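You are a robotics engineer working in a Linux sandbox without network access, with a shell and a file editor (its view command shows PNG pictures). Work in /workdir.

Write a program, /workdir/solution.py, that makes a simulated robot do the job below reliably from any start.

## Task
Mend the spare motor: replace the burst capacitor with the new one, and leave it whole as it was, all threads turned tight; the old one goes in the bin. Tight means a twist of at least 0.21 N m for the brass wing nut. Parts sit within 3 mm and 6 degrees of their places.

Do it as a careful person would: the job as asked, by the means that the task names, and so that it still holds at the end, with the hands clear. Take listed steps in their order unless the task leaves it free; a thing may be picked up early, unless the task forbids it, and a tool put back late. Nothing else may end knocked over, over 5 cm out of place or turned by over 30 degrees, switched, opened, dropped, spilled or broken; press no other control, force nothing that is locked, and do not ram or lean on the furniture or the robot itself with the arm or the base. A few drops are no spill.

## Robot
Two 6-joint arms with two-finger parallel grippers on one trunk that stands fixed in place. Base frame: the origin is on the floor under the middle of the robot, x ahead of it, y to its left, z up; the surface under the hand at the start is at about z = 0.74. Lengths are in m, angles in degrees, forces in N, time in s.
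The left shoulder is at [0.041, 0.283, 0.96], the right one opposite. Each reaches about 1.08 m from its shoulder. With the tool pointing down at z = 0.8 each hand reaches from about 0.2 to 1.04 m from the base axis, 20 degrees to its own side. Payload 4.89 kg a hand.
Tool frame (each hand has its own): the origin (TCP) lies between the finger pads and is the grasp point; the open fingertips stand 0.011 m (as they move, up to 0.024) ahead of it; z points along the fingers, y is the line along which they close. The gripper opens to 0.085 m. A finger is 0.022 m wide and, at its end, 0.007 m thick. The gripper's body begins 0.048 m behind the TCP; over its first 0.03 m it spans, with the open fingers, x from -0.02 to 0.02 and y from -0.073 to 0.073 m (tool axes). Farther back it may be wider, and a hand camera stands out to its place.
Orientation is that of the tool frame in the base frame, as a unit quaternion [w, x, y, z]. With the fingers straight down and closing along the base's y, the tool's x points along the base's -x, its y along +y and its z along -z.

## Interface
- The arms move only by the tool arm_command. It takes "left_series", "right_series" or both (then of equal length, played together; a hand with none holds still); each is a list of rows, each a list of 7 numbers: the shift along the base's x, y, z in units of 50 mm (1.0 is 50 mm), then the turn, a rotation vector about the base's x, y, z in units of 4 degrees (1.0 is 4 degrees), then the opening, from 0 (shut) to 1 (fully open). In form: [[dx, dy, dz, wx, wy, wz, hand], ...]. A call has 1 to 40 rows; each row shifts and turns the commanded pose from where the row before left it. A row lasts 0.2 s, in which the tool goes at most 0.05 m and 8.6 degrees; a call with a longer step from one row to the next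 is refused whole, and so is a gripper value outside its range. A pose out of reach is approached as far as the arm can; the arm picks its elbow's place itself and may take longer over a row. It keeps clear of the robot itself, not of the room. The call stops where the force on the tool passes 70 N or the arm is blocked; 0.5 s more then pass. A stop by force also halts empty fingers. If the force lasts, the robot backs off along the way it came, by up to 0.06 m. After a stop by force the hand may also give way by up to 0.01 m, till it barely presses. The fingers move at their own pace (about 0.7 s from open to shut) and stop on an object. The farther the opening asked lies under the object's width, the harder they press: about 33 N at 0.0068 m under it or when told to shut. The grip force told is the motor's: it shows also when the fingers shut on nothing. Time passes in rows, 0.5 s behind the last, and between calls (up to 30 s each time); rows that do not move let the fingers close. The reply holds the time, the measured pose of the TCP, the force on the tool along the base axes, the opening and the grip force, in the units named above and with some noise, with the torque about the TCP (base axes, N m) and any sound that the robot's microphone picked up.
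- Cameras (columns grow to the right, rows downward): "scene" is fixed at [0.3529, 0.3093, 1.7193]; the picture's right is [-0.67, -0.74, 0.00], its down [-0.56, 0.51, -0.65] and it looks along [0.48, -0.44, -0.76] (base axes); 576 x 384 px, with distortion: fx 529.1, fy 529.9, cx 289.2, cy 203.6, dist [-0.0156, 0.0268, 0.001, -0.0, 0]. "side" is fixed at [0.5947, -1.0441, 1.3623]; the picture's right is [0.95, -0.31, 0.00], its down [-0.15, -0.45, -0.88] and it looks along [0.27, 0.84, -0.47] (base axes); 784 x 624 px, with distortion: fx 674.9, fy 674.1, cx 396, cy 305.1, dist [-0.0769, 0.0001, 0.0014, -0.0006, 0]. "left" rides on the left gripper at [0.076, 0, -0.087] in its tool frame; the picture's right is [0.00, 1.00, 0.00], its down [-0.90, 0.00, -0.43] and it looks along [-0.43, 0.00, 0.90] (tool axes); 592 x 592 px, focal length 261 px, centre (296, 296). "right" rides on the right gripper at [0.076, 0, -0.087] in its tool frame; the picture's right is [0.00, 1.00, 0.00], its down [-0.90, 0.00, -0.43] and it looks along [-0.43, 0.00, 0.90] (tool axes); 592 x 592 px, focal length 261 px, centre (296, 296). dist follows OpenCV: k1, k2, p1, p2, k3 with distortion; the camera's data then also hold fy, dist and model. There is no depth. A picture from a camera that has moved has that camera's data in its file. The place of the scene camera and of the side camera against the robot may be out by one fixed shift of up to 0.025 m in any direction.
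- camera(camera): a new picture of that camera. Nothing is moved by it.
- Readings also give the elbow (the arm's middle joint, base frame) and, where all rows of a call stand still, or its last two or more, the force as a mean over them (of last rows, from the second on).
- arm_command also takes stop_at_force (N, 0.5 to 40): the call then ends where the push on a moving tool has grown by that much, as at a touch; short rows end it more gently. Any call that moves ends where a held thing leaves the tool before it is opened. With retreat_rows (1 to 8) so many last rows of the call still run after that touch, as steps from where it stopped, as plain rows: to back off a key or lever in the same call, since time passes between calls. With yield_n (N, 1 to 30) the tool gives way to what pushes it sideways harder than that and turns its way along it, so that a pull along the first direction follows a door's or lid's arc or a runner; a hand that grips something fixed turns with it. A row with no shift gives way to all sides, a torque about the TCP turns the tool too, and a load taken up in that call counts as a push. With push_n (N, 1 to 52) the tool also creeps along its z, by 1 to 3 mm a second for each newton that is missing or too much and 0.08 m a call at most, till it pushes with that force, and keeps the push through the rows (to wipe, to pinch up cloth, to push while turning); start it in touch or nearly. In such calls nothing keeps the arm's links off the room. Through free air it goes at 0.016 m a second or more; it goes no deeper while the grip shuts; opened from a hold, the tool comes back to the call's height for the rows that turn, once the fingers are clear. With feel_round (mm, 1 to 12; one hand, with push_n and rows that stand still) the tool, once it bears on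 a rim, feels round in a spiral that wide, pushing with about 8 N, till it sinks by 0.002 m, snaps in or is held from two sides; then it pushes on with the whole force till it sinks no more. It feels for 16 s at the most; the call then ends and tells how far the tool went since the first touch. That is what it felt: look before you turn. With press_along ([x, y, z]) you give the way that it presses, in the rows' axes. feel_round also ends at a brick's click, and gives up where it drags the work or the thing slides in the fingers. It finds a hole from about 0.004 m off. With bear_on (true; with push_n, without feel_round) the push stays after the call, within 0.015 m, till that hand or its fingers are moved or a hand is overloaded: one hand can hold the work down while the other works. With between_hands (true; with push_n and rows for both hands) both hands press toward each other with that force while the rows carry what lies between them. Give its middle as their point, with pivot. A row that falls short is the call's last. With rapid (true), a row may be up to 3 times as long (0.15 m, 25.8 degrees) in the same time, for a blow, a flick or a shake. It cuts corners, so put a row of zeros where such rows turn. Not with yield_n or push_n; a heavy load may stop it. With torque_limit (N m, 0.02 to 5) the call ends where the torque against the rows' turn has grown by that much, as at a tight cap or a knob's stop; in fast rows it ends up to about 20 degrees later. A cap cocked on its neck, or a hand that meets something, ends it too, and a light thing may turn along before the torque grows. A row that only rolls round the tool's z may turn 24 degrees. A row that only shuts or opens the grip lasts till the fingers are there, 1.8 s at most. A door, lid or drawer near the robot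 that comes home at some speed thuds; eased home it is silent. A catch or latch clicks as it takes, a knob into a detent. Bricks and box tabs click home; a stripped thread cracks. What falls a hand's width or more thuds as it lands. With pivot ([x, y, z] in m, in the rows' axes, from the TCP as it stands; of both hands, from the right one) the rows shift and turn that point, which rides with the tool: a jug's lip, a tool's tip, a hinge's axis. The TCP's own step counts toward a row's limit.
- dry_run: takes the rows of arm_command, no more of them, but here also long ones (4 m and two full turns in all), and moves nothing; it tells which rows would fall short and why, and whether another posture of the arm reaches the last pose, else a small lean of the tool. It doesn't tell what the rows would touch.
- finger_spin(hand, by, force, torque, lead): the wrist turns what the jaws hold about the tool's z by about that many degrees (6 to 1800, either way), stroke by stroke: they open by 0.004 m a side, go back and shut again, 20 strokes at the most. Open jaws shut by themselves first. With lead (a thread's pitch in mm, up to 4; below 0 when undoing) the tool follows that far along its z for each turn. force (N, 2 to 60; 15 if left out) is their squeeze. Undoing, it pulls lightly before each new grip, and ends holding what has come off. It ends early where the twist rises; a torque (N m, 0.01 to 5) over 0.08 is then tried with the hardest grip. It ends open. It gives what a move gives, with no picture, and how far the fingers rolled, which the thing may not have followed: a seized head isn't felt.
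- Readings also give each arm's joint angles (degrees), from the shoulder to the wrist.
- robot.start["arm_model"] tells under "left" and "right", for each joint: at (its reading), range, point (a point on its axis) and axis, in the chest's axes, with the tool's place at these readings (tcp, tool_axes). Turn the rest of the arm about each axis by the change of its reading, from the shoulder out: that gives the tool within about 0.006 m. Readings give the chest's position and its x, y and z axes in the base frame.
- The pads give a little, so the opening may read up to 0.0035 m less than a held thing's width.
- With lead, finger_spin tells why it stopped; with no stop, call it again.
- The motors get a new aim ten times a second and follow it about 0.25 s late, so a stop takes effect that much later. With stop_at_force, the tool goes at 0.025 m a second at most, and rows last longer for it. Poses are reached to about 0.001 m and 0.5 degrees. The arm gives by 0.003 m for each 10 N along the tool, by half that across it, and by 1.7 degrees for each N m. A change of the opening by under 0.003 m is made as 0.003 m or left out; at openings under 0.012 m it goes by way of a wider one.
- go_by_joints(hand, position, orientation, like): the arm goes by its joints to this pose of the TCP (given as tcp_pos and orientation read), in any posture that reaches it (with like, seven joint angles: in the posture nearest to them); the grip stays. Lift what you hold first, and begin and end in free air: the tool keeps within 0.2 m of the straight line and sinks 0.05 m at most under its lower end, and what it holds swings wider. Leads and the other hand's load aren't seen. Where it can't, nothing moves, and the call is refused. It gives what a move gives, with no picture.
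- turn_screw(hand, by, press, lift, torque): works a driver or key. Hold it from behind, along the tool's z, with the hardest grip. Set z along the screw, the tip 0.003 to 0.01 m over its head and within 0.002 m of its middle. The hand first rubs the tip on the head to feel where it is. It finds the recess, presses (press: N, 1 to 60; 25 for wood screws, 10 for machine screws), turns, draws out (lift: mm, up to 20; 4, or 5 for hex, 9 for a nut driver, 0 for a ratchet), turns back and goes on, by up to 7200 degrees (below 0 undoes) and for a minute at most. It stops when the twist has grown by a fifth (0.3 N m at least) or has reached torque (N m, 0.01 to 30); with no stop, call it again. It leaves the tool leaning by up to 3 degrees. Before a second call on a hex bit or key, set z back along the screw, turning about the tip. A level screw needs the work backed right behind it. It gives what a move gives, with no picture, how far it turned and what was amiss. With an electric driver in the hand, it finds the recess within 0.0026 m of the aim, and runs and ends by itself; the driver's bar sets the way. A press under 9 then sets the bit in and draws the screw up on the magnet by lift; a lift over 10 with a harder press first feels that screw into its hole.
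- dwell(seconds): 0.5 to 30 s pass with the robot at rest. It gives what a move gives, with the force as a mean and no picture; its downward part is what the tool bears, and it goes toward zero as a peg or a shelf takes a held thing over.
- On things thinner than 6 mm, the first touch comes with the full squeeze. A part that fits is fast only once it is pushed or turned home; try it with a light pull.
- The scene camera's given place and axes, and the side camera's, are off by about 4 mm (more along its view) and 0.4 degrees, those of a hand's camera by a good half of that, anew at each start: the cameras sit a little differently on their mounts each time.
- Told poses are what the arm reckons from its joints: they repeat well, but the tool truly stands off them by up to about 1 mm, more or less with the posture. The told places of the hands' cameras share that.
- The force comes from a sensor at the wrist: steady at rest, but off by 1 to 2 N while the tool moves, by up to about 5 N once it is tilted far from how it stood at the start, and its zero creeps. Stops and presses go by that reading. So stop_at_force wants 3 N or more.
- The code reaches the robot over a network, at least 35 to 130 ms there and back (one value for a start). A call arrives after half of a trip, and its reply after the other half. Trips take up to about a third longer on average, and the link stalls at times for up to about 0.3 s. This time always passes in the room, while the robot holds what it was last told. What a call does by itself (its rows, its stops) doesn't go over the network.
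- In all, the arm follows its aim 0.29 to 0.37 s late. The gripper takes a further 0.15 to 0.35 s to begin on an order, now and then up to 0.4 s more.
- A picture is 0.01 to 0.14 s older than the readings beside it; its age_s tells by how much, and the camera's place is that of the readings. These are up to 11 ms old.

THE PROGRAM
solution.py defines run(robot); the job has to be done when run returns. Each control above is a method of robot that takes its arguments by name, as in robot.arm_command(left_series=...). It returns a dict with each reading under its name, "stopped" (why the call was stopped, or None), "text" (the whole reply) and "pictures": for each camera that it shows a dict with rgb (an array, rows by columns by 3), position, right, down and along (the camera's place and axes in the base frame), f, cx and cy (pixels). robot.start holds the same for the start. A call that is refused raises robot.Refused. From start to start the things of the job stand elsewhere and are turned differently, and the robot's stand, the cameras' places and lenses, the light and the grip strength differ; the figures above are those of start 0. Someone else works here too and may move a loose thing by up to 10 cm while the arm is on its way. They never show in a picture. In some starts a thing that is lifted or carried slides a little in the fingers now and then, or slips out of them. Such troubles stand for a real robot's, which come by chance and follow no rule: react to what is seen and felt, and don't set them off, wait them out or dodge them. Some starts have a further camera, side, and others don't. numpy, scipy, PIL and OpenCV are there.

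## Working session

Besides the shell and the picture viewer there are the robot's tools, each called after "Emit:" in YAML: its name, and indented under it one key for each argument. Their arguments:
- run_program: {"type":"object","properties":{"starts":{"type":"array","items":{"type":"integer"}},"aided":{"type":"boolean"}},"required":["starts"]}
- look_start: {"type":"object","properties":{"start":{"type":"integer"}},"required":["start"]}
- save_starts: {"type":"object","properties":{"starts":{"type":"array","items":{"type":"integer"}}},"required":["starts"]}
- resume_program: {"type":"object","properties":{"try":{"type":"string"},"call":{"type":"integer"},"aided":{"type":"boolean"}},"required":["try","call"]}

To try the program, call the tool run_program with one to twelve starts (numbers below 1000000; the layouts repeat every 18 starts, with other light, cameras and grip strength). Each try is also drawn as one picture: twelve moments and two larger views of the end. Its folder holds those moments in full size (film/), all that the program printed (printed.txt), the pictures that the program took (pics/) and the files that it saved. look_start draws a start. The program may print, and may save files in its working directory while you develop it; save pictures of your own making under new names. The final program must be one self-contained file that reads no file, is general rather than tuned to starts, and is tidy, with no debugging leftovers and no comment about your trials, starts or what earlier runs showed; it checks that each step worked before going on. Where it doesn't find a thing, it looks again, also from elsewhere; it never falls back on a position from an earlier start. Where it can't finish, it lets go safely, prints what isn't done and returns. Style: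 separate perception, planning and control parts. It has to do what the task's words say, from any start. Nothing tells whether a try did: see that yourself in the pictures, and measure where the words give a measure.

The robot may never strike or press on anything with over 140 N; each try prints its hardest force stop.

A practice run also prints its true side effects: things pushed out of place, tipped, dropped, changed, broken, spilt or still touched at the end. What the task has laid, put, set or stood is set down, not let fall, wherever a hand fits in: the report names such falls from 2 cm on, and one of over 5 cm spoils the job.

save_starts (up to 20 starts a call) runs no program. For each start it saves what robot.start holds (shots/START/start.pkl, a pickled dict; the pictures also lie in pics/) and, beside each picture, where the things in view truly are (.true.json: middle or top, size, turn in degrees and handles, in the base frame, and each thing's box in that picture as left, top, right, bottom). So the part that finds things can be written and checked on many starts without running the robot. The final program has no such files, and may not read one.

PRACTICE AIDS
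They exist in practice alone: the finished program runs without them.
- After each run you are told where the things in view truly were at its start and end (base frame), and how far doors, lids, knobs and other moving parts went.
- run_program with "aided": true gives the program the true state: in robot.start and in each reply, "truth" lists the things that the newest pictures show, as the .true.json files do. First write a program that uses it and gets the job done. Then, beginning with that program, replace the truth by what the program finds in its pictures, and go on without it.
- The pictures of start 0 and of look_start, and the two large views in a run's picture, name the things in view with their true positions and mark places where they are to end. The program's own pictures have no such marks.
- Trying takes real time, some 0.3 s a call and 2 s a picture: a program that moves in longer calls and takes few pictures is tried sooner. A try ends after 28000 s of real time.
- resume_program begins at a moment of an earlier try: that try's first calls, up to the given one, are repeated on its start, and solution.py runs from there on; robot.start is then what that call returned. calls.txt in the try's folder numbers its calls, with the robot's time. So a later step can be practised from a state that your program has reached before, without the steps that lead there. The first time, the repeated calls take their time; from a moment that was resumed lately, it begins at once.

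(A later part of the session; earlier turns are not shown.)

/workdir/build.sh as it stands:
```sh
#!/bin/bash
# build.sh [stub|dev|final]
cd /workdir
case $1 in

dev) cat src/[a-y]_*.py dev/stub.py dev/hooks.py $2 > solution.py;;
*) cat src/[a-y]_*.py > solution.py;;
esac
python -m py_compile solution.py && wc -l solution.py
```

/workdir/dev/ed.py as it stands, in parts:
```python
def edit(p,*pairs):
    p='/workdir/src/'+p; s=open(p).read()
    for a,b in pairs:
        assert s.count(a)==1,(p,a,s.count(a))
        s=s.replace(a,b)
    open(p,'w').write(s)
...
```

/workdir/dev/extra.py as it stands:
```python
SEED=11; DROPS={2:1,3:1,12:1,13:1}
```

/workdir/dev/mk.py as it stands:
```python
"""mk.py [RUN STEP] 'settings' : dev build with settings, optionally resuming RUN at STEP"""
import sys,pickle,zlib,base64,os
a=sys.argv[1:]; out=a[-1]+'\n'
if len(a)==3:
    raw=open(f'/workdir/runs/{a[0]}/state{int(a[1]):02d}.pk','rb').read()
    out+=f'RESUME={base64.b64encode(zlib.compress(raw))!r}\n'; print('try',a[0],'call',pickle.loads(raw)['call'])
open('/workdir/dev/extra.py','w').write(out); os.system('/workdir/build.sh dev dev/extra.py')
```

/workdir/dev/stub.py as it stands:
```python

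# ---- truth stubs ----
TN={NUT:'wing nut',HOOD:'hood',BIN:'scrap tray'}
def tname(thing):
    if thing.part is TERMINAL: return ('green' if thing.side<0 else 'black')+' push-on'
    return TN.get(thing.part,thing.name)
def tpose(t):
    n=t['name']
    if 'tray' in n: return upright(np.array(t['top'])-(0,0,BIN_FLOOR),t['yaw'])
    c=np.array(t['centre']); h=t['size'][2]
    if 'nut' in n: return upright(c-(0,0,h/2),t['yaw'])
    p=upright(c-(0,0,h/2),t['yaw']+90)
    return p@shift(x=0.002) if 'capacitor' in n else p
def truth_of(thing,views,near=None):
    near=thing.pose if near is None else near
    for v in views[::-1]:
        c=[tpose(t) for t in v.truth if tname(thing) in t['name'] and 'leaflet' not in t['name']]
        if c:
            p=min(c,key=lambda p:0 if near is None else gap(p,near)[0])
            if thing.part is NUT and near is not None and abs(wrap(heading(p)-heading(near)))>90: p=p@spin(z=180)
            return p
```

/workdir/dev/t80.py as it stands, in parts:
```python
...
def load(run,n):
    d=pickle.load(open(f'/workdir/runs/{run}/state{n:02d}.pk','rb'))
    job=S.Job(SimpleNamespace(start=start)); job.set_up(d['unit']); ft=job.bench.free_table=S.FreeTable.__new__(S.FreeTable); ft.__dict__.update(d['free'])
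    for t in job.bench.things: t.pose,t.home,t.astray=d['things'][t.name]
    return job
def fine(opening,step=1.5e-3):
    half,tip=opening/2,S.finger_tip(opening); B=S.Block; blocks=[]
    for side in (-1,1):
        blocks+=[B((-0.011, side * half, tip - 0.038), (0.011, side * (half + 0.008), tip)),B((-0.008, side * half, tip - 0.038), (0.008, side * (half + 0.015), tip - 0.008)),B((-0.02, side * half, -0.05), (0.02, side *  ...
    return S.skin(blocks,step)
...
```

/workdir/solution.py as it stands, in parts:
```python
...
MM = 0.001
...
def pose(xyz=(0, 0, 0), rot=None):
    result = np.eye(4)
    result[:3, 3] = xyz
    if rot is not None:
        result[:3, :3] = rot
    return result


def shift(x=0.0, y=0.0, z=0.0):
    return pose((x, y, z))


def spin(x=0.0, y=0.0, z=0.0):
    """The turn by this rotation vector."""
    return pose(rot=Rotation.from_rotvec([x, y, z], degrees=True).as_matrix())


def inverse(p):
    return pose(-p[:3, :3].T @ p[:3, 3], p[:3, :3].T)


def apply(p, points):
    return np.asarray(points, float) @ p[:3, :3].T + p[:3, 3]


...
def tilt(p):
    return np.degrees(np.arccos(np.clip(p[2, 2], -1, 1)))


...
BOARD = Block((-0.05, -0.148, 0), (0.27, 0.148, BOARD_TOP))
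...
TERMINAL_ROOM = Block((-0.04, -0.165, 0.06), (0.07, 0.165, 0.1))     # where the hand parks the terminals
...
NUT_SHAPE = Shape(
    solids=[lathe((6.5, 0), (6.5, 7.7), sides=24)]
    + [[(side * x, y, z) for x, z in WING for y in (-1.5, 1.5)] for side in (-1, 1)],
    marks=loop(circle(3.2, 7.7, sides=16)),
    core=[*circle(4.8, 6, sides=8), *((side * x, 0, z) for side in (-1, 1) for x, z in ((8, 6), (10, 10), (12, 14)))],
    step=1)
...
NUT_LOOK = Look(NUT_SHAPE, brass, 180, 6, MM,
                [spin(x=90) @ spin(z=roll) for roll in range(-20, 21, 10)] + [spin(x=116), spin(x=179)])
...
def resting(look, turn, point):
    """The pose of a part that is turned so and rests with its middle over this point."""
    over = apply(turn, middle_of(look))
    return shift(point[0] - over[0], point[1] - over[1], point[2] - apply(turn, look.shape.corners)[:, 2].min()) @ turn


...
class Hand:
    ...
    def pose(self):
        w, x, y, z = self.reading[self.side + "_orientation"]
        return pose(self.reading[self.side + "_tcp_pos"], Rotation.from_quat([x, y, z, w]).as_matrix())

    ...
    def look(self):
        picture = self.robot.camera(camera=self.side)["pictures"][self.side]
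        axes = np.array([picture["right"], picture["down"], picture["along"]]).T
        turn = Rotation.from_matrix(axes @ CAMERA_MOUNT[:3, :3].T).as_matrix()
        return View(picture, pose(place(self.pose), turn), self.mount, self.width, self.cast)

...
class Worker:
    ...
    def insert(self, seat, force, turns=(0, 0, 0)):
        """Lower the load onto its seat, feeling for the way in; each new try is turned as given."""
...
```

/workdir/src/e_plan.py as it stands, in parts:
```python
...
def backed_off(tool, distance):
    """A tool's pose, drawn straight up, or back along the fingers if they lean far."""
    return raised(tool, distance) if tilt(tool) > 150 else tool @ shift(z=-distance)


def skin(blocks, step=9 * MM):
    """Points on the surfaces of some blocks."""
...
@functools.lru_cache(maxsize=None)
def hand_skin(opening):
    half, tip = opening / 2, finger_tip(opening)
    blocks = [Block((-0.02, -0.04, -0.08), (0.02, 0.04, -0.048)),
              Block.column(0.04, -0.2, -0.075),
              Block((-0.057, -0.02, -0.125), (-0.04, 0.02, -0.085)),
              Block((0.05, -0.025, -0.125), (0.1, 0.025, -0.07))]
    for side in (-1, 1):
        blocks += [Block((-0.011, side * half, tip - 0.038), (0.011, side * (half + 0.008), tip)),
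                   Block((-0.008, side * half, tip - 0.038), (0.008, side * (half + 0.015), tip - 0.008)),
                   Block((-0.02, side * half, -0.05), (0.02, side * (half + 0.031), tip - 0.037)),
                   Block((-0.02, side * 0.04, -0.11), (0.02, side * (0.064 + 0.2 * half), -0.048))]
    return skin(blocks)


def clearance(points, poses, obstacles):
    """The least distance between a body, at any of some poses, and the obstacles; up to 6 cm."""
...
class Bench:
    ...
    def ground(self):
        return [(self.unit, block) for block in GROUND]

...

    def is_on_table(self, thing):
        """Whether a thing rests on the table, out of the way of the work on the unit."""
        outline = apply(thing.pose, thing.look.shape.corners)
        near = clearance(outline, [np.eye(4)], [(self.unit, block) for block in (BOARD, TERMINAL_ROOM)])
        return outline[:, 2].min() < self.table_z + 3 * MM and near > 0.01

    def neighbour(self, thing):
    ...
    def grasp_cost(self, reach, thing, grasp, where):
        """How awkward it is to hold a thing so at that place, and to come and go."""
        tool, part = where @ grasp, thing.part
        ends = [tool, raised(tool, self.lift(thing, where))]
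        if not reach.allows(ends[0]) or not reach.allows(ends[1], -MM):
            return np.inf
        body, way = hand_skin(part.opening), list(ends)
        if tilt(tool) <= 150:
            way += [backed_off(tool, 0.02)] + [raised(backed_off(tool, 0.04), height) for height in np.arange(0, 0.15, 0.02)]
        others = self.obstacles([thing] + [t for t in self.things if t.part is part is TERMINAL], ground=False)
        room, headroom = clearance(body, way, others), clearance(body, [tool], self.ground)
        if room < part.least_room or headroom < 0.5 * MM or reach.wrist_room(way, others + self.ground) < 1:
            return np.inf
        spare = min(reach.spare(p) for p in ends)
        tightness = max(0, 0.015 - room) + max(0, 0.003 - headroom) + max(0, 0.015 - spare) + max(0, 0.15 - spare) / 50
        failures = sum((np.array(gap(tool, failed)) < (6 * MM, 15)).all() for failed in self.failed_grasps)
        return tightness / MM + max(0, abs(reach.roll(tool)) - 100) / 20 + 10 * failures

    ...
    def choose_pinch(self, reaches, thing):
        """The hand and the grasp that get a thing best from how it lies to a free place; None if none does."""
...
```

View /workdir/v/a.png

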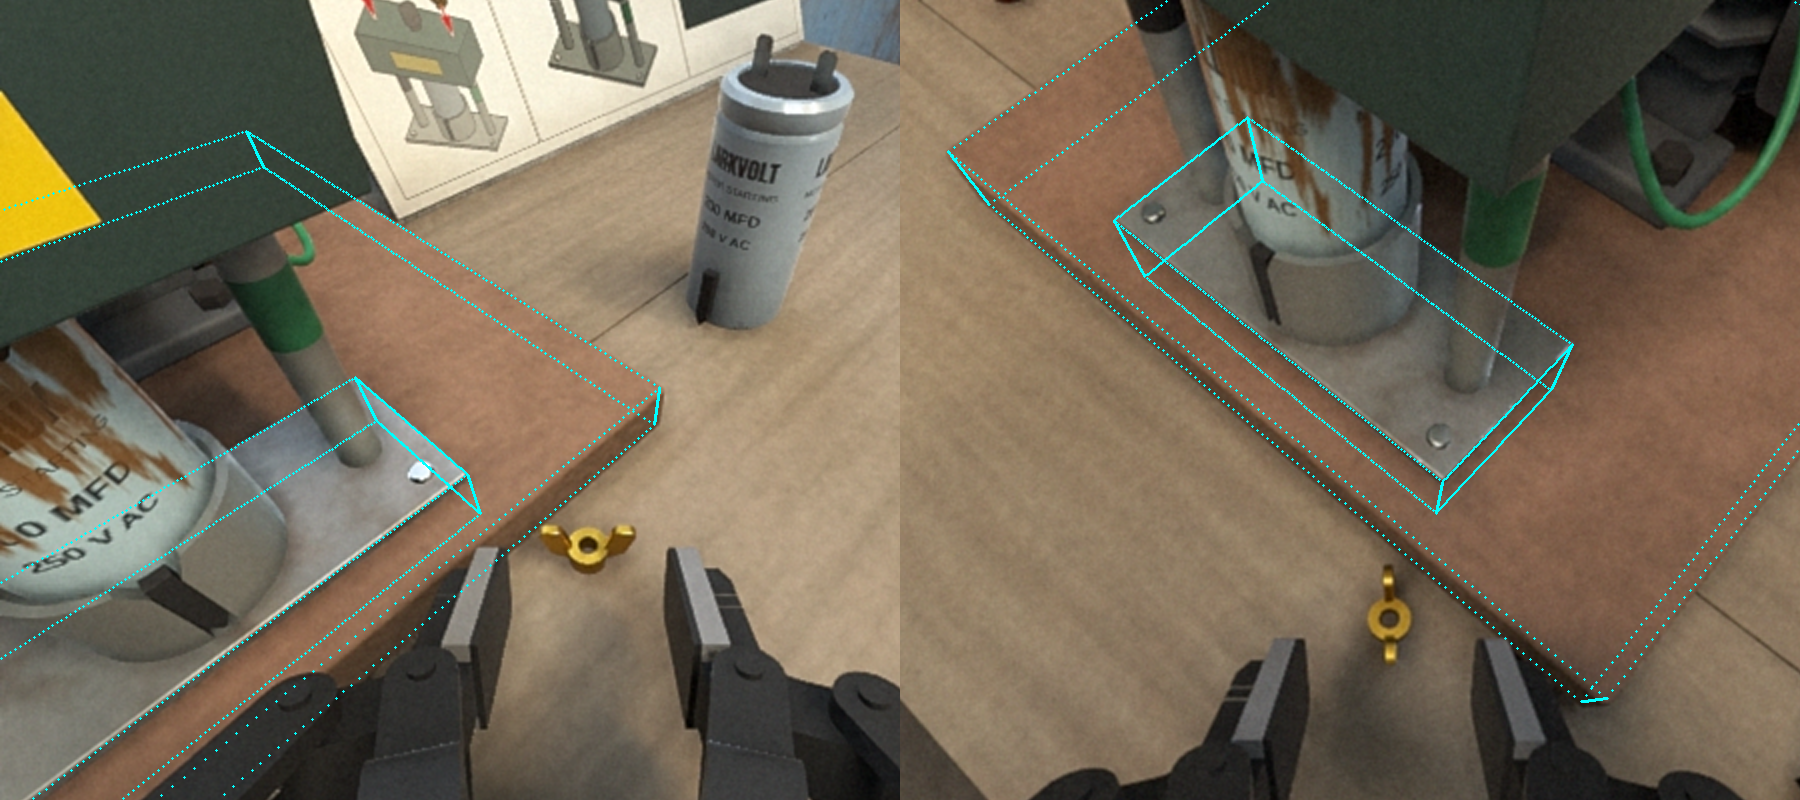

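```bash
cd /workdir && cp solution.py /tmp/sol_old.py && python - <<'EOF'
exec(open('/workdir/dev/ed.py').read())
edit('e_plan.py',
("def hand_skin(opening):","def hand_skin(opening, step=9 * MM):"),
("""(side * (0.064 + 0.2 * half), -0.048))]
    return skin(blocks)""".replace("(side * (0.064","side * (0.064"),"""side * (0.064 + 0.2 * half), -0.048))]
    return skin(blocks, step)"""),
("""            return np.inf
        spare = min(reach.spare(p) for p in ends)
""","""            return np.inf
        if self.is_low(thing, where) and clearance(hand_skin(part.opening, 3 * MM), [tool], [(self.unit, BOARD)]) < 2 * MM:
            return np.inf
        spare = min(reach.spare(p) for p in ends)
"""),
("+ 10 * failures","+ 20 * failures"),
("""    def is_on_table(self, thing):
        \"\"\"Whether a thing rests on the table, out of the way of the work on the unit.\"\"\"
        outline = apply(thing.pose, thing.look.shape.corners)
        near = clearance(outline, [np.eye(4)], [(self.unit, block) for block in (BOARD, TERMINAL_ROOM)])
        return outline[:, 2].min() < self.table_z + 3 * MM and near > 0.01
""","""    def is_low(self, thing, where):
        \"\"\"Whether a thing at that pose is down on the table top.\"\"\"
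        return apply(where, thing.look.shape.corners)[:, 2].min() < self.table_z + 3 * MM

    def is_on_table(self, thing):
        \"\"\"Whether a thing rests on the table, out of the way of the work on the unit.\"\"\"
        work = [(self.unit, block) for block in (BOARD, TERMINAL_ROOM)]
        return self.is_low(thing, thing.pose) and clearance(thing.look.shape.corners, [thing.pose], work) > 0.01
"""))
EOF
python dev/mk.py 'SEED=0'; nproc; cat > dev/t83.py <<'EOF'
import sys; sys.path.insert(0,'/workdir/dev')
import t80; from t80 import *
from multiprocessing import Pool
def one(k):
    rng=np.random.default_rng(k); job=load('064_start279',42); b=job.bench; nut=job.nuts['right']
    turn=S.spin(z=rng.uniform(0,360))@([np.eye(4)]*3+list(S.NUT_LOOK.falls))[rng.integers(10)]
    p=S.resting(S.NUT_LOOK,turn,S.apply(b.unit,(-0.07,rng.uniform(-0.14,0.14),0)))
    front=S.apply(S.inverse(b.unit)@p,S.NUT_SHAPE.corners)[:,0].max(); g=rng.choice([0.0005,0.004,0.008,0.014])
    nut.pose=S.shift(-0.05-g-front)@p; t0=time.time(); plan=b.choose_pinch(job.reaches,nut)
    r=f"{k} gap {g*1000:.0f} tilt {S.tilt(p):.0f} "
    if plan is None: return r+f'none {time.time()-t0:.0f}s'
    tool=nut.pose@plan[1]
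    return r+f"lean {180-S.tilt(tool):.0f} board {1000*S.clearance(fine(0.04),[S.backed_off(tool,d) for d in np.arange(0,0.03,0.002)],b.ground[1:2]):.1f} {time.time()-t0:.0f}s"
if __name__=='__main__':
    with Pool(os.cpu_count()) as P: print('\n'.join(P.map(one,range(16),1)))
EOF
OMP_NUM_THREADS=1 OPENBLAS_NUM_THREADS=1 timeout 570 python dev/t83.py
```

```text
2288 solution.py
2
0 gap 4 tilt 90 lean 60 board 1.6 36s
1 gap 14 tilt 90 lean 20 board 7.5 21s
2 gap 4 tilt 0 lean 20 board 3.5 16s
3 gap 0 tilt 0 lean 20 board 6.2 54s
4 gap 8 tilt 116 lean 0 board 6.5 19s
5 gap 14 tilt 0 lean 20 board 3.6 15s
6 gap 4 tilt 90 lean 20 board 3.6 33s
7 gap 14 tilt 90 lean 60 board 2.2 30s
8 gap 14 tilt 0 lean 20 board 4.6 14s
9 gap 4 tilt 179 lean 20 board 4.8 21s
10 gap 0 tilt 0 lean 20 board 2.4 22s
11 gap 4 tilt 90 lean 20 board 4.7 49s
12 gap 14 tilt 179 lean 10 board 9.4 12s
13 gap 14 tilt 116 lean 30 board 3.9 20s
14 gap 4 tilt 90 lean 10 board 2.5 52s
15 gap 14 tilt 90 lean 40 board 4.9 34s
```

```bash
cd /workdir && python dev/mk.py 064_start279 22 'LAST=3'; sed -n 93,98p runs/064_start279/calls.txt | cut -c1-150
```

```text
2289 solution.py
try 064_start279 call 95
93 267.3 s arm_command
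94 269.1 s arm_command
95 272.0 s arm_command
96 276.0 s arm_command
97 276.1 s camera
98 281.1 s arm_command
```

Emit:
resume_program:
  try: "064_start279"
  call: 95
  aided: true

```text
start 279: the program ran to its end; ended at 516 s after 87 calls; force stops 0; side effects: none; picture: runs/065_start279/film.png
truly, at the start (base frame, m): new capacitor middle [0.728, -0.283, 0.789], turned 179.0 degrees; green terminal hood middle [0.755, -0.05, 0.881], turned -90.0 degrees; brass wing nut middle [0.755, 0.006, 0.9], turned -90.0 degrees; brass wing nut middle [0.755, -0.106, 0.9], turned -90.0 degrees; burst capacitor middle [0.753, -0.05, 0.813], turned -90.0 degrees; scrap tray top [0.864, 0.227, 0.744], turned -113.0 degrees; green motor lead middle [0.81, -0.105, 0.829]
truly, at the end (base frame, m): new capacitor middle [0.728, -0.283, 0.789], turned 179.0 degrees; green terminal hood middle [0.755, -0.05, 0.881], turned -90.0 degrees; brass wing nut middle [0.632, 0.058, 0.749], turned 0.0 degrees; brass wing nut middle [0.645, -0.111, 0.749], turned -150.0 degrees; burst capacitor middle [0.753, -0.05, 0.813], turned -90.0 degrees
Done: .
```

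```bash
cd /workdir && ./build.sh final && cp solution.py dev/final_066.py && rm -rf dev/src_066 && cp -r src dev/src_066 && awk 'length>130' solution.py | wc -l; grep -n "print(\|open(\|pickle\|truth" solution.py
```

```text
2142 solution.py
0
811:    if bench.seat_is_open(thing) and (np.abs(place(thing.home) - centre)[:2] < np.add(spans, 0.02)).all():
1086:    def seat_is_open(self, thing):
2122:                print(f"Trying again because {last}.")
2137:            print(f"Stopped because {trouble}. Not done: {'; '.join(text for text, _ in steps[number:])}.")
2141:        print("Done:", ", ".join(f"the {name} took {twist:.2f} N m" for name, twist in job.twists.items()) + ".")
```

Emit:
run_program:
  starts: [116,117,118,119,120,121,122,123,124,125,126,127]

```text
start 116: the program ran to its end; ended at 1374 s after 541 calls; force stops 0; side effects: none; picture: runs/066_start116/film.png
truly, at the start (base frame, m): new capacitor middle [0.662, -0.041, 0.789], turned -46.0 degrees; green terminal hood middle [0.755, -0.1, 0.881], turned -90.0 degrees; brass wing nut middle [0.755, -0.044, 0.9], turned -90.0 degrees; brass wing nut middle [0.755, -0.156, 0.9], turned -90.0 degrees; burst capacitor middle [0.753, -0.1, 0.813], turned -90.0 degrees; scrap tray top [0.841, 0.245, 0.744], turned -112.0 degrees; bin middle [0.841, 0.245, 0.765], turned -112.0 degrees; black motor lead middle [0.81, -0.045, 0.829]
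truly, at the end (base frame, m): new capacitor middle [0.753, -0.1, 0.813], turned -90.0 degrees; green terminal hood middle [0.755, -0.1, 0.881], turned -90.0 degrees; brass wing nut middle [0.755, -0.044, 0.9], turned -98.0 degrees; brass wing nut middle [0.755, -0.156, 0.9], turned -107.0 degrees; burst capacitor middle [0.841, 0.244, 0.793], turned -91.0 degrees; scrap tray top [0.841, 0.245, 0.744], turned -112.0 degrees
Done: the right wing nut took 0.38 N m, the left wing nut took 0.43 N m.

start 117: the program ran to its end; ended at 1418 s after 558 calls; force stops 0; side effects: none; picture: runs/066_start117/film.png
truly, at the start (base frame, m): new capacitor middle [0.728, -0.283, 0.789], turned 179.0 degrees; green terminal hood middle [0.755, -0.05, 0.881], turned -90.0 degrees; brass wing nut middle [0.755, 0.006, 0.9], turned -90.0 degrees; brass wing nut middle [0.755, -0.106, 0.9], turned -90.0 degrees; burst capacitor middle [0.753, -0.05, 0.813], turned -90.0 degrees; scrap tray top [0.864, 0.227, 0.744], turned -113.0 degrees; green motor lead middle [0.81, -0.105, 0.829]; black motor lead middle [0.81, 0.004, 0.829]
truly, at the end (base frame, m): new capacitor middle [0.753, -0.05, 0.813], turned -90.0 degrees; green terminal hood middle [0.755, -0.051, 0.881], turned -90.0 degrees; brass wing nut middle [0.755, 0.006, 0.9], turned 36.0 degrees; brass wing nut middle [0.755, -0.106, 0.9], turned -103.0 degrees; burst capacitor middle [0.863, 0.226, 0.793], turned -90.0 degrees; scrap tray top [0.864, 0.227, 0.744], turned -113.0 degrees
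Done: the right wing nut took 0.43 N m, the left wing nut took 0.42 N m.

start 118: the program ran to its end; ended at 1399 s after 541 calls; force stops 0; side effects: none; picture: runs/066_start118/film.png
truly, at the start (base frame, m): new capacitor middle [0.726, -0.028, 0.789], turned -70.0 degrees; green terminal hood middle [0.805, 0.0, 0.881], turned -90.0 degrees; brass wing nut middle [0.805, 0.056, 0.9], turned -90.0 degrees; brass wing nut middle [0.805, -0.056, 0.9], turned -90.0 degrees; burst capacitor middle [0.803, 0.0, 0.813], turned -90.0 degrees; scrap tray top [0.905, 0.336, 0.744], turned -71.0 degrees
truly, at the end (base frame, m): new capacitor middle [0.803, 0.0, 0.813], turned -91.0 degrees; green terminal hood middle [0.805, -0.001, 0.881], turned -90.0 degrees; brass wing nut middle [0.805, 0.056, 0.9], turned 47.0 degrees; brass wing nut middle [0.805, -0.056, 0.9], turned -101.0 degrees; burst capacitor middle [0.903, 0.335, 0.793], turned -90.0 degrees; scrap tray top [0.905, 0.336, 0.744], turned -71.0 degrees
Done: the right wing nut took 0.34 N m, the left wing nut took 0.42 N m.

start 119: the program ran to its end; ended at 1414 s after 557 calls; force stops 0; side effects: none; picture: runs/066_start119/film.png
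truly, at the start (base frame, m): new capacitor middle [0.731, 0.032, 0.789], turned 160.0 degrees; green terminal hood middle [0.855, 0.0, 0.881], turned -90.0 degrees; brass wing nut middle [0.855, 0.056, 0.9], turned -90.0 degrees; brass wing nut middle [0.855, -0.056, 0.9], turned -90.0 degrees; burst capacitor middle [0.853, 0.0, 0.813], turned -90.0 degrees; scrap tray top [0.928, 0.32, 0.744], turned -111.0 degrees; bin middle [0.928, 0.32, 0.765], turned -111.0 degrees
truly, at the end (base frame, m): new capacitor middle [0.853, 0.0, 0.813], turned -90.0 degrees; green terminal hood middle [0.855, -0.001, 0.881], turned -90.0 degrees; brass wing nut middle [0.855, 0.056, 0.9], turned 38.0 degrees; brass wing nut middle [0.855, -0.056, 0.9], turned -101.0 degrees; burst capacitor middle [0.928, 0.319, 0.793], turned -90.0 degrees; scrap tray top [0.928, 0.32, 0.744], turned -111.0 degrees
Done: the right wing nut took 0.39 N m, the left wing nut took 0.43 N m.

start 120: the program ran to its end; ended at 1326 s after 530 calls; force stops 0; side effects: none; picture: runs/066_start120/film.png
truly, at the start (base frame, m): new capacitor middle [0.884, -0.492, 0.789], turned -114.0 degrees; green terminal hood middle [0.855, -0.15, 0.881], turned -90.0 degrees; brass wing nut middle [0.855, -0.094, 0.9], turned -90.0 degrees; brass wing nut middle [0.855, -0.206, 0.9], turned -90.0 degrees; burst capacitor middle [0.853, -0.15, 0.813], turned -90.0 degrees; scrap tray top [0.799, 0.121, 0.744], turned -103.0 degrees
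truly, at the end (base frame, m): new capacitor middle [0.853, -0.15, 0.813], turned -89.0 degrees; green terminal hood middle [0.855, -0.151, 0.881], turned -90.0 degrees; black push-on terminal middle [0.855, -0.138, 0.866], turned -87.0 degrees; green push-on terminal middle [0.855, -0.162, 0.866], turned -88.0 degrees; brass wing nut middle [0.855, -0.094, 0.9], turned -109.0 degrees; brass wing nut middle [0.855, -0.206, 0.9], turned -108.0 degrees; burst capacitor middle [0.798, 0.121, 0.793], turned -91.0 degrees
Done: the right wing nut took 0.42 N m, the left wing nut took 0.46 N m.

start 121: the program ran to its end; ended at 1427 s after 556 calls; force stops 0; side effects: none; picture: runs/066_start121/film.png
truly, at the start (base frame, m): new capacitor middle [0.691, -0.275, 0.789], turned -169.0 degrees; green terminal hood middle [0.755, -0.05, 0.881], turned -90.0 degrees; brass wing nut middle [0.755, 0.006, 0.9], turned -90.0 degrees; brass wing nut middle [0.755, -0.106, 0.9], turned -90.0 degrees; burst capacitor middle [0.753, -0.05, 0.813], turned -90.0 degrees; scrap tray top [0.797, 0.296, 0.744], turned -99.0 degrees; green motor lead middle [0.81, -0.105, 0.829]
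truly, at the end (base frame, m): new capacitor middle [0.753, -0.05, 0.813], turned -90.0 degrees; green terminal hood middle [0.755, -0.05, 0.881], turned -90.0 degrees; brass wing nut middle [0.755, 0.006, 0.9], turned 43.0 degrees; brass wing nut middle [0.755, -0.106, 0.9], turned 81.0 degrees; burst capacitor middle [0.796, 0.296, 0.793], turned -90.0 degrees; scrap tray top [0.797, 0.296, 0.744], turned -99.0 degrees
Trying again because the right wing nut slipped out of the fingers.
Done: the right wing nut took 0.43 N m, the left wing nut took 0.31 N m.

start 122: the program ran to its end; ended at 1400 s after 556 calls; force stops 0; side effects: none; picture: runs/066_start122/film.png
truly, at the start (base frame, m): new capacitor middle [0.816, -0.417, 0.789], turned 102.0 degrees; green terminal hood middle [0.805, -0.1, 0.881], turned -90.0 degrees; brass wing nut middle [0.805, -0.044, 0.9], turned -90.0 degrees; brass wing nut middle [0.805, -0.156, 0.9], turned -90.0 degrees; burst capacitor middle [0.803, -0.1, 0.813], turned -90.0 degrees; scrap tray top [0.913, 0.185, 0.744], turned -116.0 degrees
truly, at the end (base frame, m): new capacitor middle [0.803, -0.1, 0.813], turned -90.0 degrees; green terminal hood middle [0.805, -0.1, 0.881], turned -90.0 degrees; brass wing nut middle [0.805, -0.044, 0.9], turned -104.0 degrees; brass wing nut middle [0.805, -0.156, 0.9], turned -109.0 degrees; burst capacitor middle [0.912, 0.185, 0.793], turned -91.0 degrees; scrap tray top [0.913, 0.185, 0.744], turned -116.0 degrees
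Done: the right wing nut took 0.45 N m, the left wing nut took 0.41 N m.

start 123: the program ran to its end; ended at 1852 s after 651 calls; force stops 0; side effects: none; picture: runs/066_start123/film.png
truly, at the start (base frame, m): new capacitor middle [0.86, -0.283, 0.789], turned 135.0 degrees; green terminal hood middle [0.855, -0.05, 0.881], turned -90.0 degrees; brass wing nut middle [0.855, 0.006, 0.9], turned -90.0 degrees; brass wing nut middle [0.855, -0.106, 0.9], turned -90.0 degrees; burst capacitor middle [0.853, -0.05, 0.813], turned -90.0 degrees; scrap tray top [0.873, 0.293, 0.744], turned -67.0 degrees
truly, at the end (base frame, m): new capacitor middle [0.853, -0.05, 0.813], turned -90.0 degrees; green terminal hood middle [0.855, -0.051, 0.881], turned -90.0 degrees; brass wing nut middle [0.855, 0.006, 0.9], turned 48.0 degrees; brass wing nut middle [0.855, -0.106, 0.9], turned -103.0 degrees; burst capacitor middle [0.873, 0.294, 0.793], turned -91.0 degrees; scrap tray top [0.873, 0.293, 0.744], turned -67.0 degrees
Trying again because the new capacitor slipped out of the fingers.
Trying again because the right wing nut is not where it was.
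Done: the right wing nut took 0.42 N m, the left wing nut took 0.37 N m.

start 124: the program ran to its end; ended at 1459 s after 548 calls; force stops 0; side effects: none; picture: runs/066_start124/film.png
truly, at the start (base frame, m): new capacitor middle [0.691, -0.168, 0.789], turned 101.0 degrees; green terminal hood middle [0.805, 0.0, 0.881], turned -90.0 degrees; brass wing nut middle [0.805, 0.056, 0.9], turned -90.0 degrees; brass wing nut middle [0.805, -0.056, 0.9], turned -90.0 degrees; burst capacitor middle [0.803, 0.0, 0.813], turned -90.0 degrees; scrap tray top [0.932, 0.327, 0.744], turned -105.0 degrees
truly, at the end (base frame, m): new capacitor middle [0.803, 0.0, 0.813], turned -90.0 degrees; green terminal hood middle [0.805, 0.001, 0.881], turned -90.0 degrees; brass wing nut middle [0.805, 0.056, 0.9], turned 42.0 degrees; brass wing nut middle [0.805, -0.056, 0.9], turned -102.0 degrees; burst capacitor middle [0.932, 0.326, 0.793], turned -90.0 degrees; scrap tray top [0.932, 0.327, 0.744], turned -105.0 degrees
Done: the right wing nut took 0.39 N m, the left wing nut took 0.41 N m.

start 125: the program ran to its end; ended at 1454 s after 552 calls; force stops 0; side effects: none; picture: runs/066_start125/film.png
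truly, at the start (base frame, m): new capacitor middle [0.855, -0.218, 0.789], turned -103.0 degrees; green terminal hood middle [0.855, 0.05, 0.881], turned -90.0 degrees; brass wing nut middle [0.855, 0.106, 0.9], turned -90.0 degrees; brass wing nut middle [0.855, -0.006, 0.9], turned -90.0 degrees; burst capacitor middle [0.853, 0.05, 0.813], turned -90.0 degrees; scrap tray top [0.868, 0.364, 0.744], turned -96.0 degrees
truly, at the end (base frame, m): new capacitor middle [0.853, 0.05, 0.813], turned -89.0 degrees; green terminal hood middle [0.855, 0.05, 0.881], turned -90.0 degrees; brass wing nut middle [0.855, 0.106, 0.9], turned 49.0 degrees; brass wing nut middle [0.855, -0.006, 0.9], turned -93.0 degrees; burst capacitor middle [0.867, 0.364, 0.793], turned -90.0 degrees; scrap tray top [0.868, 0.364, 0.744], turned -96.0 degrees
Done: the right wing nut took 0.36 N m, the left wing nut took 0.51 N m.

start 126: the program ran to its end; ended at 1343 s after 534 calls; force stops 0; side effects: none; picture: runs/066_start126/film.png
truly, at the start (base frame, m): new capacitor middle [0.775, -0.314, 0.789], turned -133.0 degrees; green terminal hood middle [0.855, -0.1, 0.881], turned -90.0 degrees; brass wing nut middle [0.855, -0.044, 0.9], turned -90.0 degrees; brass wing nut middle [0.855, -0.156, 0.9], turned -90.0 degrees; burst capacitor middle [0.853, -0.1, 0.813], turned -90.0 degrees; scrap tray top [0.88, 0.193, 0.744], turned -54.0 degrees
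truly, at the end (base frame, m): new capacitor middle [0.853, -0.1, 0.813], turned -90.0 degrees; green terminal hood middle [0.855, -0.1, 0.881], turned -90.0 degrees; brass wing nut middle [0.855, -0.044, 0.9], turned -100.0 degrees; brass wing nut middle [0.855, -0.156, 0.9], turned -104.0 degrees; burst capacitor middle [0.879, 0.195, 0.793], turned -44.0 degrees
Done: the right wing nut took 0.39 N m, the left wing nut took 0.40 N m.

start 127: the program ran to its end; ended at 1479 s after 581 calls; force stops 0; side effects: none; picture: runs/066_start127/film.png
truly, at the start (base frame, m): new capacitor middle [0.736, -0.424, 0.789], turned 160.0 degrees; green terminal hood middle [0.855, -0.1, 0.881], turned -90.0 degrees; brass wing nut middle [0.855, -0.044, 0.9], turned -90.0 degrees; brass wing nut middle [0.855, -0.156, 0.9], turned -90.0 degrees; burst capacitor middle [0.853, -0.1, 0.813], turned -90.0 degrees; scrap tray top [0.835, 0.189, 0.744], turned -117.0 degrees
truly, at the end (base frame, m): new capacitor middle [0.853, -0.1, 0.813], turned -90.0 degrees; green terminal hood middle [0.856, -0.101, 0.881], turned -90.0 degrees; brass wing nut middle [0.855, -0.044, 0.9], turned -99.0 degrees; brass wing nut middle [0.855, -0.156, 0.9], turned -105.0 degrees; burst capacitor middle [0.835, 0.188, 0.793], turned -87.0 degrees; scrap tray top [0.835, 0.189, 0.744], turned -117.0 degrees
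Trying again because the new capacitor slipped out of the fingers.
Trying again because the hood is not where it was.
Done: the right wing nut took 0.40 N m, the left wing nut took 0.40 N m.
```

```bash
cd /workdir && cat dev/t70.py; for s in 121 123 127; do ls runs/066_start$s/pics/*.png | wc -l; done; grep -n "STEP 1[234]" runs/063_start105/log.txt; awk '/STEP 13/{f=1} f' runs/063_start105/log.txt | grep "tighten p=\|STEP" | sed -E 's/ p=.*yaw/ yaw/; s/lean.*Mz/Mz/' | cut -c1-90 | head -70
```

```text
exec(open('/workdir/dev/common.py').read())
run=sys.argv[1]; a,b=int(sys.argv[2]),int(sys.argv[3])
fs=sorted(f for f in glob.glob(f'/workdir/runs/{run}/pics/*') if f.endswith(('.png','.jpg')))[a:b]
ims=[cv2.resize((255*(cv2.imread(f)[90:430,126:466]/255.)**0.8).astype(np.uint8),(260,260),interpolation=cv2.INTER_AREA) for f in fs]
sheet(ims,6,'a',labels=[os.path.basename(f) for f in fs]); print(len(fs))
92
119
99
375:STEP 12 tighten the right wing nut call 320 state 12
454:STEP 13 tighten the left wing nut call 394 state 13
540:STEP 14 check that both wing nuts stay tight call 475 state 14
STEP 13 tighten the left wing nut call 394 state 13
1195 l fit_nut>tighten yaw=-100.9 Mz=0.02 w=12.9 h=-1.1  
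1197 l fit_nut>tighten yaw=-104.0 Mz=-0.01 w=12.9 h=-1.1  
1198 l fit_nut>tighten yaw=-107.1 Mz=-0.03 w=12.9 h=-1.1  
1200 l fit_nut>tighten yaw=-110.2 Mz=-0.04 w=12.3 h=-1.1  
1201 l fit_nut>tighten yaw=-113.4 Mz=-0.05 w=12.3 h=-1.1  
1203 l fit_nut>tighten yaw=-116.2 Mz=-0.04 w=11.9 h=-1.1  
1204 l fit_nut>tighten yaw=-118.9 Mz=0.05 w=11.9 h=-1.1  
1206 l fit_nut>tighten yaw=-122.0 Mz=0.06 w=11.9 h=-1.1  
1207 l fit_nut>tighten yaw=-125.1 Mz=0.05 w=11.9 h=-1.1  
1209 l fit_nut>tighten yaw=-128.0 Mz=0.14 w=11.9 h=-1.1  
1210 l fit_nut>tighten yaw=-131.1 Mz=0.13 w=11.9 h=-1.1  
1212 l fit_nut>tighten yaw=-134.1 Mz=0.13 w=11.9 h=-1.1  
1213 l fit_nut>tighten yaw=-136.9 Mz=0.18 w=11.9 h=-1.1  
1215 l fit_nut>tighten yaw=-139.9 Mz=0.16 w=11.9 h=-1.1  
1216 l fit_nut>tighten yaw=-142.8 Mz=0.24 w=12.3 h=-1.1  
1218 l fit_nut>tighten yaw=-145.6 Mz=0.22 w=12.3 h=-1.1  
1219 l fit_nut>tighten yaw=-148.8 Mz=0.29 w=12.3 h=-1.1  
1221 l fit_nut>tighten yaw=-150.1 Mz=0.29 w=12.3 h=-1.1  
1222 l fit_nut>tighten yaw=-151.6 Mz=0.24 w=12.3 h=-1.1  
1224 l fit_nut>tighten yaw=-154.7 Mz=0.35 w=12.3 h=-1.1  
1225 l fit_nut>tighten yaw=-156.2 Mz=0.37 w=12.3 h=-1.1  
STEP 14 check that both wing nuts stay tight call 475 state 14
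1277 r go_round>fit_nut>tighten yaw=90.0 Mz=0.09 w=12.9 h=-0.7  
1279 r go_round>fit_nut>tighten yaw=86.9 Mz=0.05 w=12.9 h=-0.7  
1280 r go_round>fit_nut>tighten yaw=83.8 Mz=0.03 w=12.9 h=-0.7  
1282 r go_round>fit_nut>tighten yaw=81.0 Mz=-0.01 w=12.9 h=-0.7  
1283 r go_round>fit_nut>tighten yaw=77.8 Mz=-0.04 w=12.3 h=-0.7  
1285 r go_round>fit_nut>tighten yaw=75.0 Mz=-0.04 w=12.3 h=-0.7  
1286 r go_round>fit_nut>tighten yaw=72.0 Mz=0.12 w=11.9 h=-0.7  
1288 r go_round>fit_nut>tighten yaw=69.3 Mz=0.18 w=11.9 h=-0.7  
1289 r go_round>fit_nut>tighten yaw=66.6 Mz=0.2 w=12.3 h=-0.7  
1291 r go_round>fit_nut>tighten yaw=63.4 Mz=0.31 w=12.3 h=-0.7  
1292 r go_round>fit_nut>tighten yaw=61.7 Mz=0.3 w=12.3 h=-0.7  
1294 r go_round>fit_nut>tighten yaw=60.7 Mz=0.32 w=12.3 h=-0.7  
1295 r go_round>fit_nut>tighten yaw=59.1 Mz=0.33 w=12.3 h=-0.7  
1297 r go_round>fit_nut>tighten yaw=57.6 Mz=0.29 w=12.3 h=-0.7  
1298 r go_round>fit_nut>tighten yaw=56.1 Mz=0.38 w=12.3 h=-0.7  
1300 r go_round>fit_nut>tighten yaw=54.7 Mz=0.42 w=12.3 h=-0.7  
1345 l go_round>fit_nut>tighten yaw=44.0 Mz=0.05 w=12.9 h=-0.0  
1347 l go_round>fit_nut>tighten yaw=41.1 Mz=0.05 w=12.9 h=-0.0  
1348 l go_round>fit_nut>tighten yaw=38.1 Mz=-0.01 w=12.9 h=-0.0  
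1350 l go_round>fit_nut>tighten yaw=34.7 Mz=-0.04 w=12.9 h=-0.0  
1351 l go_round>fit_nut>tighten yaw=31.9 Mz=-0.02 w=12.3 h=-0.0  
1353 l go_round>fit_nut>tighten yaw=29.1 Mz=-0.08 w=12.3 h=-0.0  
1354 l go_round>fit_nut>tighten yaw=26.2 Mz=0.1 w=11.9 h=-0.0  
1356 l go_round>fit_nut>tighten yaw=23.5 Mz=0.18 w=12.3 h=-0.0  
1357 l go_round>fit_nut>tighten yaw=20.6 Mz=0.42 w=12.3 h=-0.0  
1359 l go_round>fit_nut>tighten yaw=19.3 Mz=0.44 w=12.9 h=-0.0  
```

View /workdir/runs/066_start123/film.png

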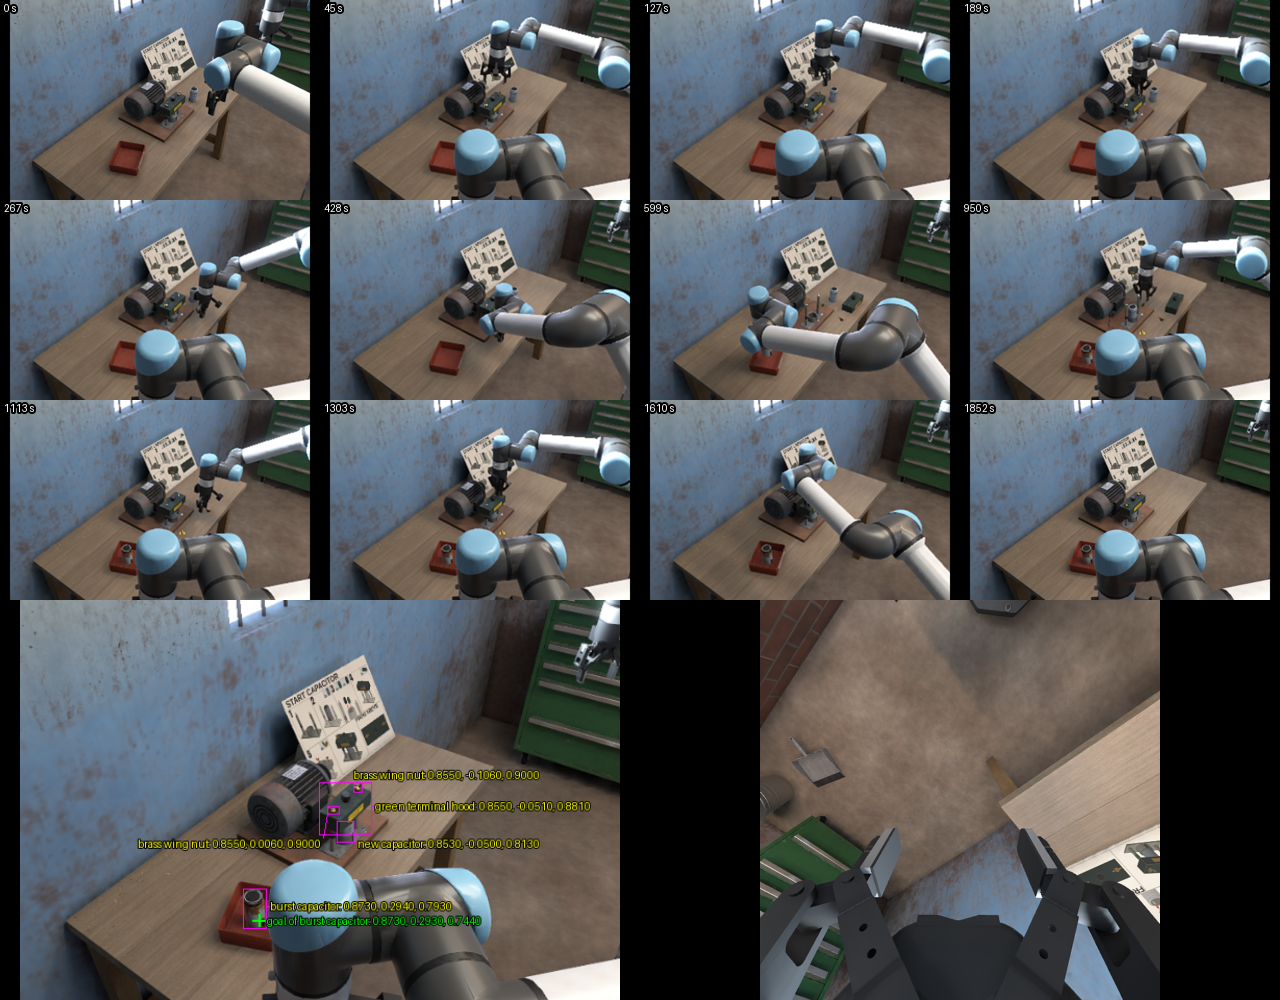

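```bash
cd /workdir && python dev/t70.py 066_start123 40 76 && cp v/a.png v/b.png && python dev/t70.py 066_start123 76 112
```

```text
36
36
```

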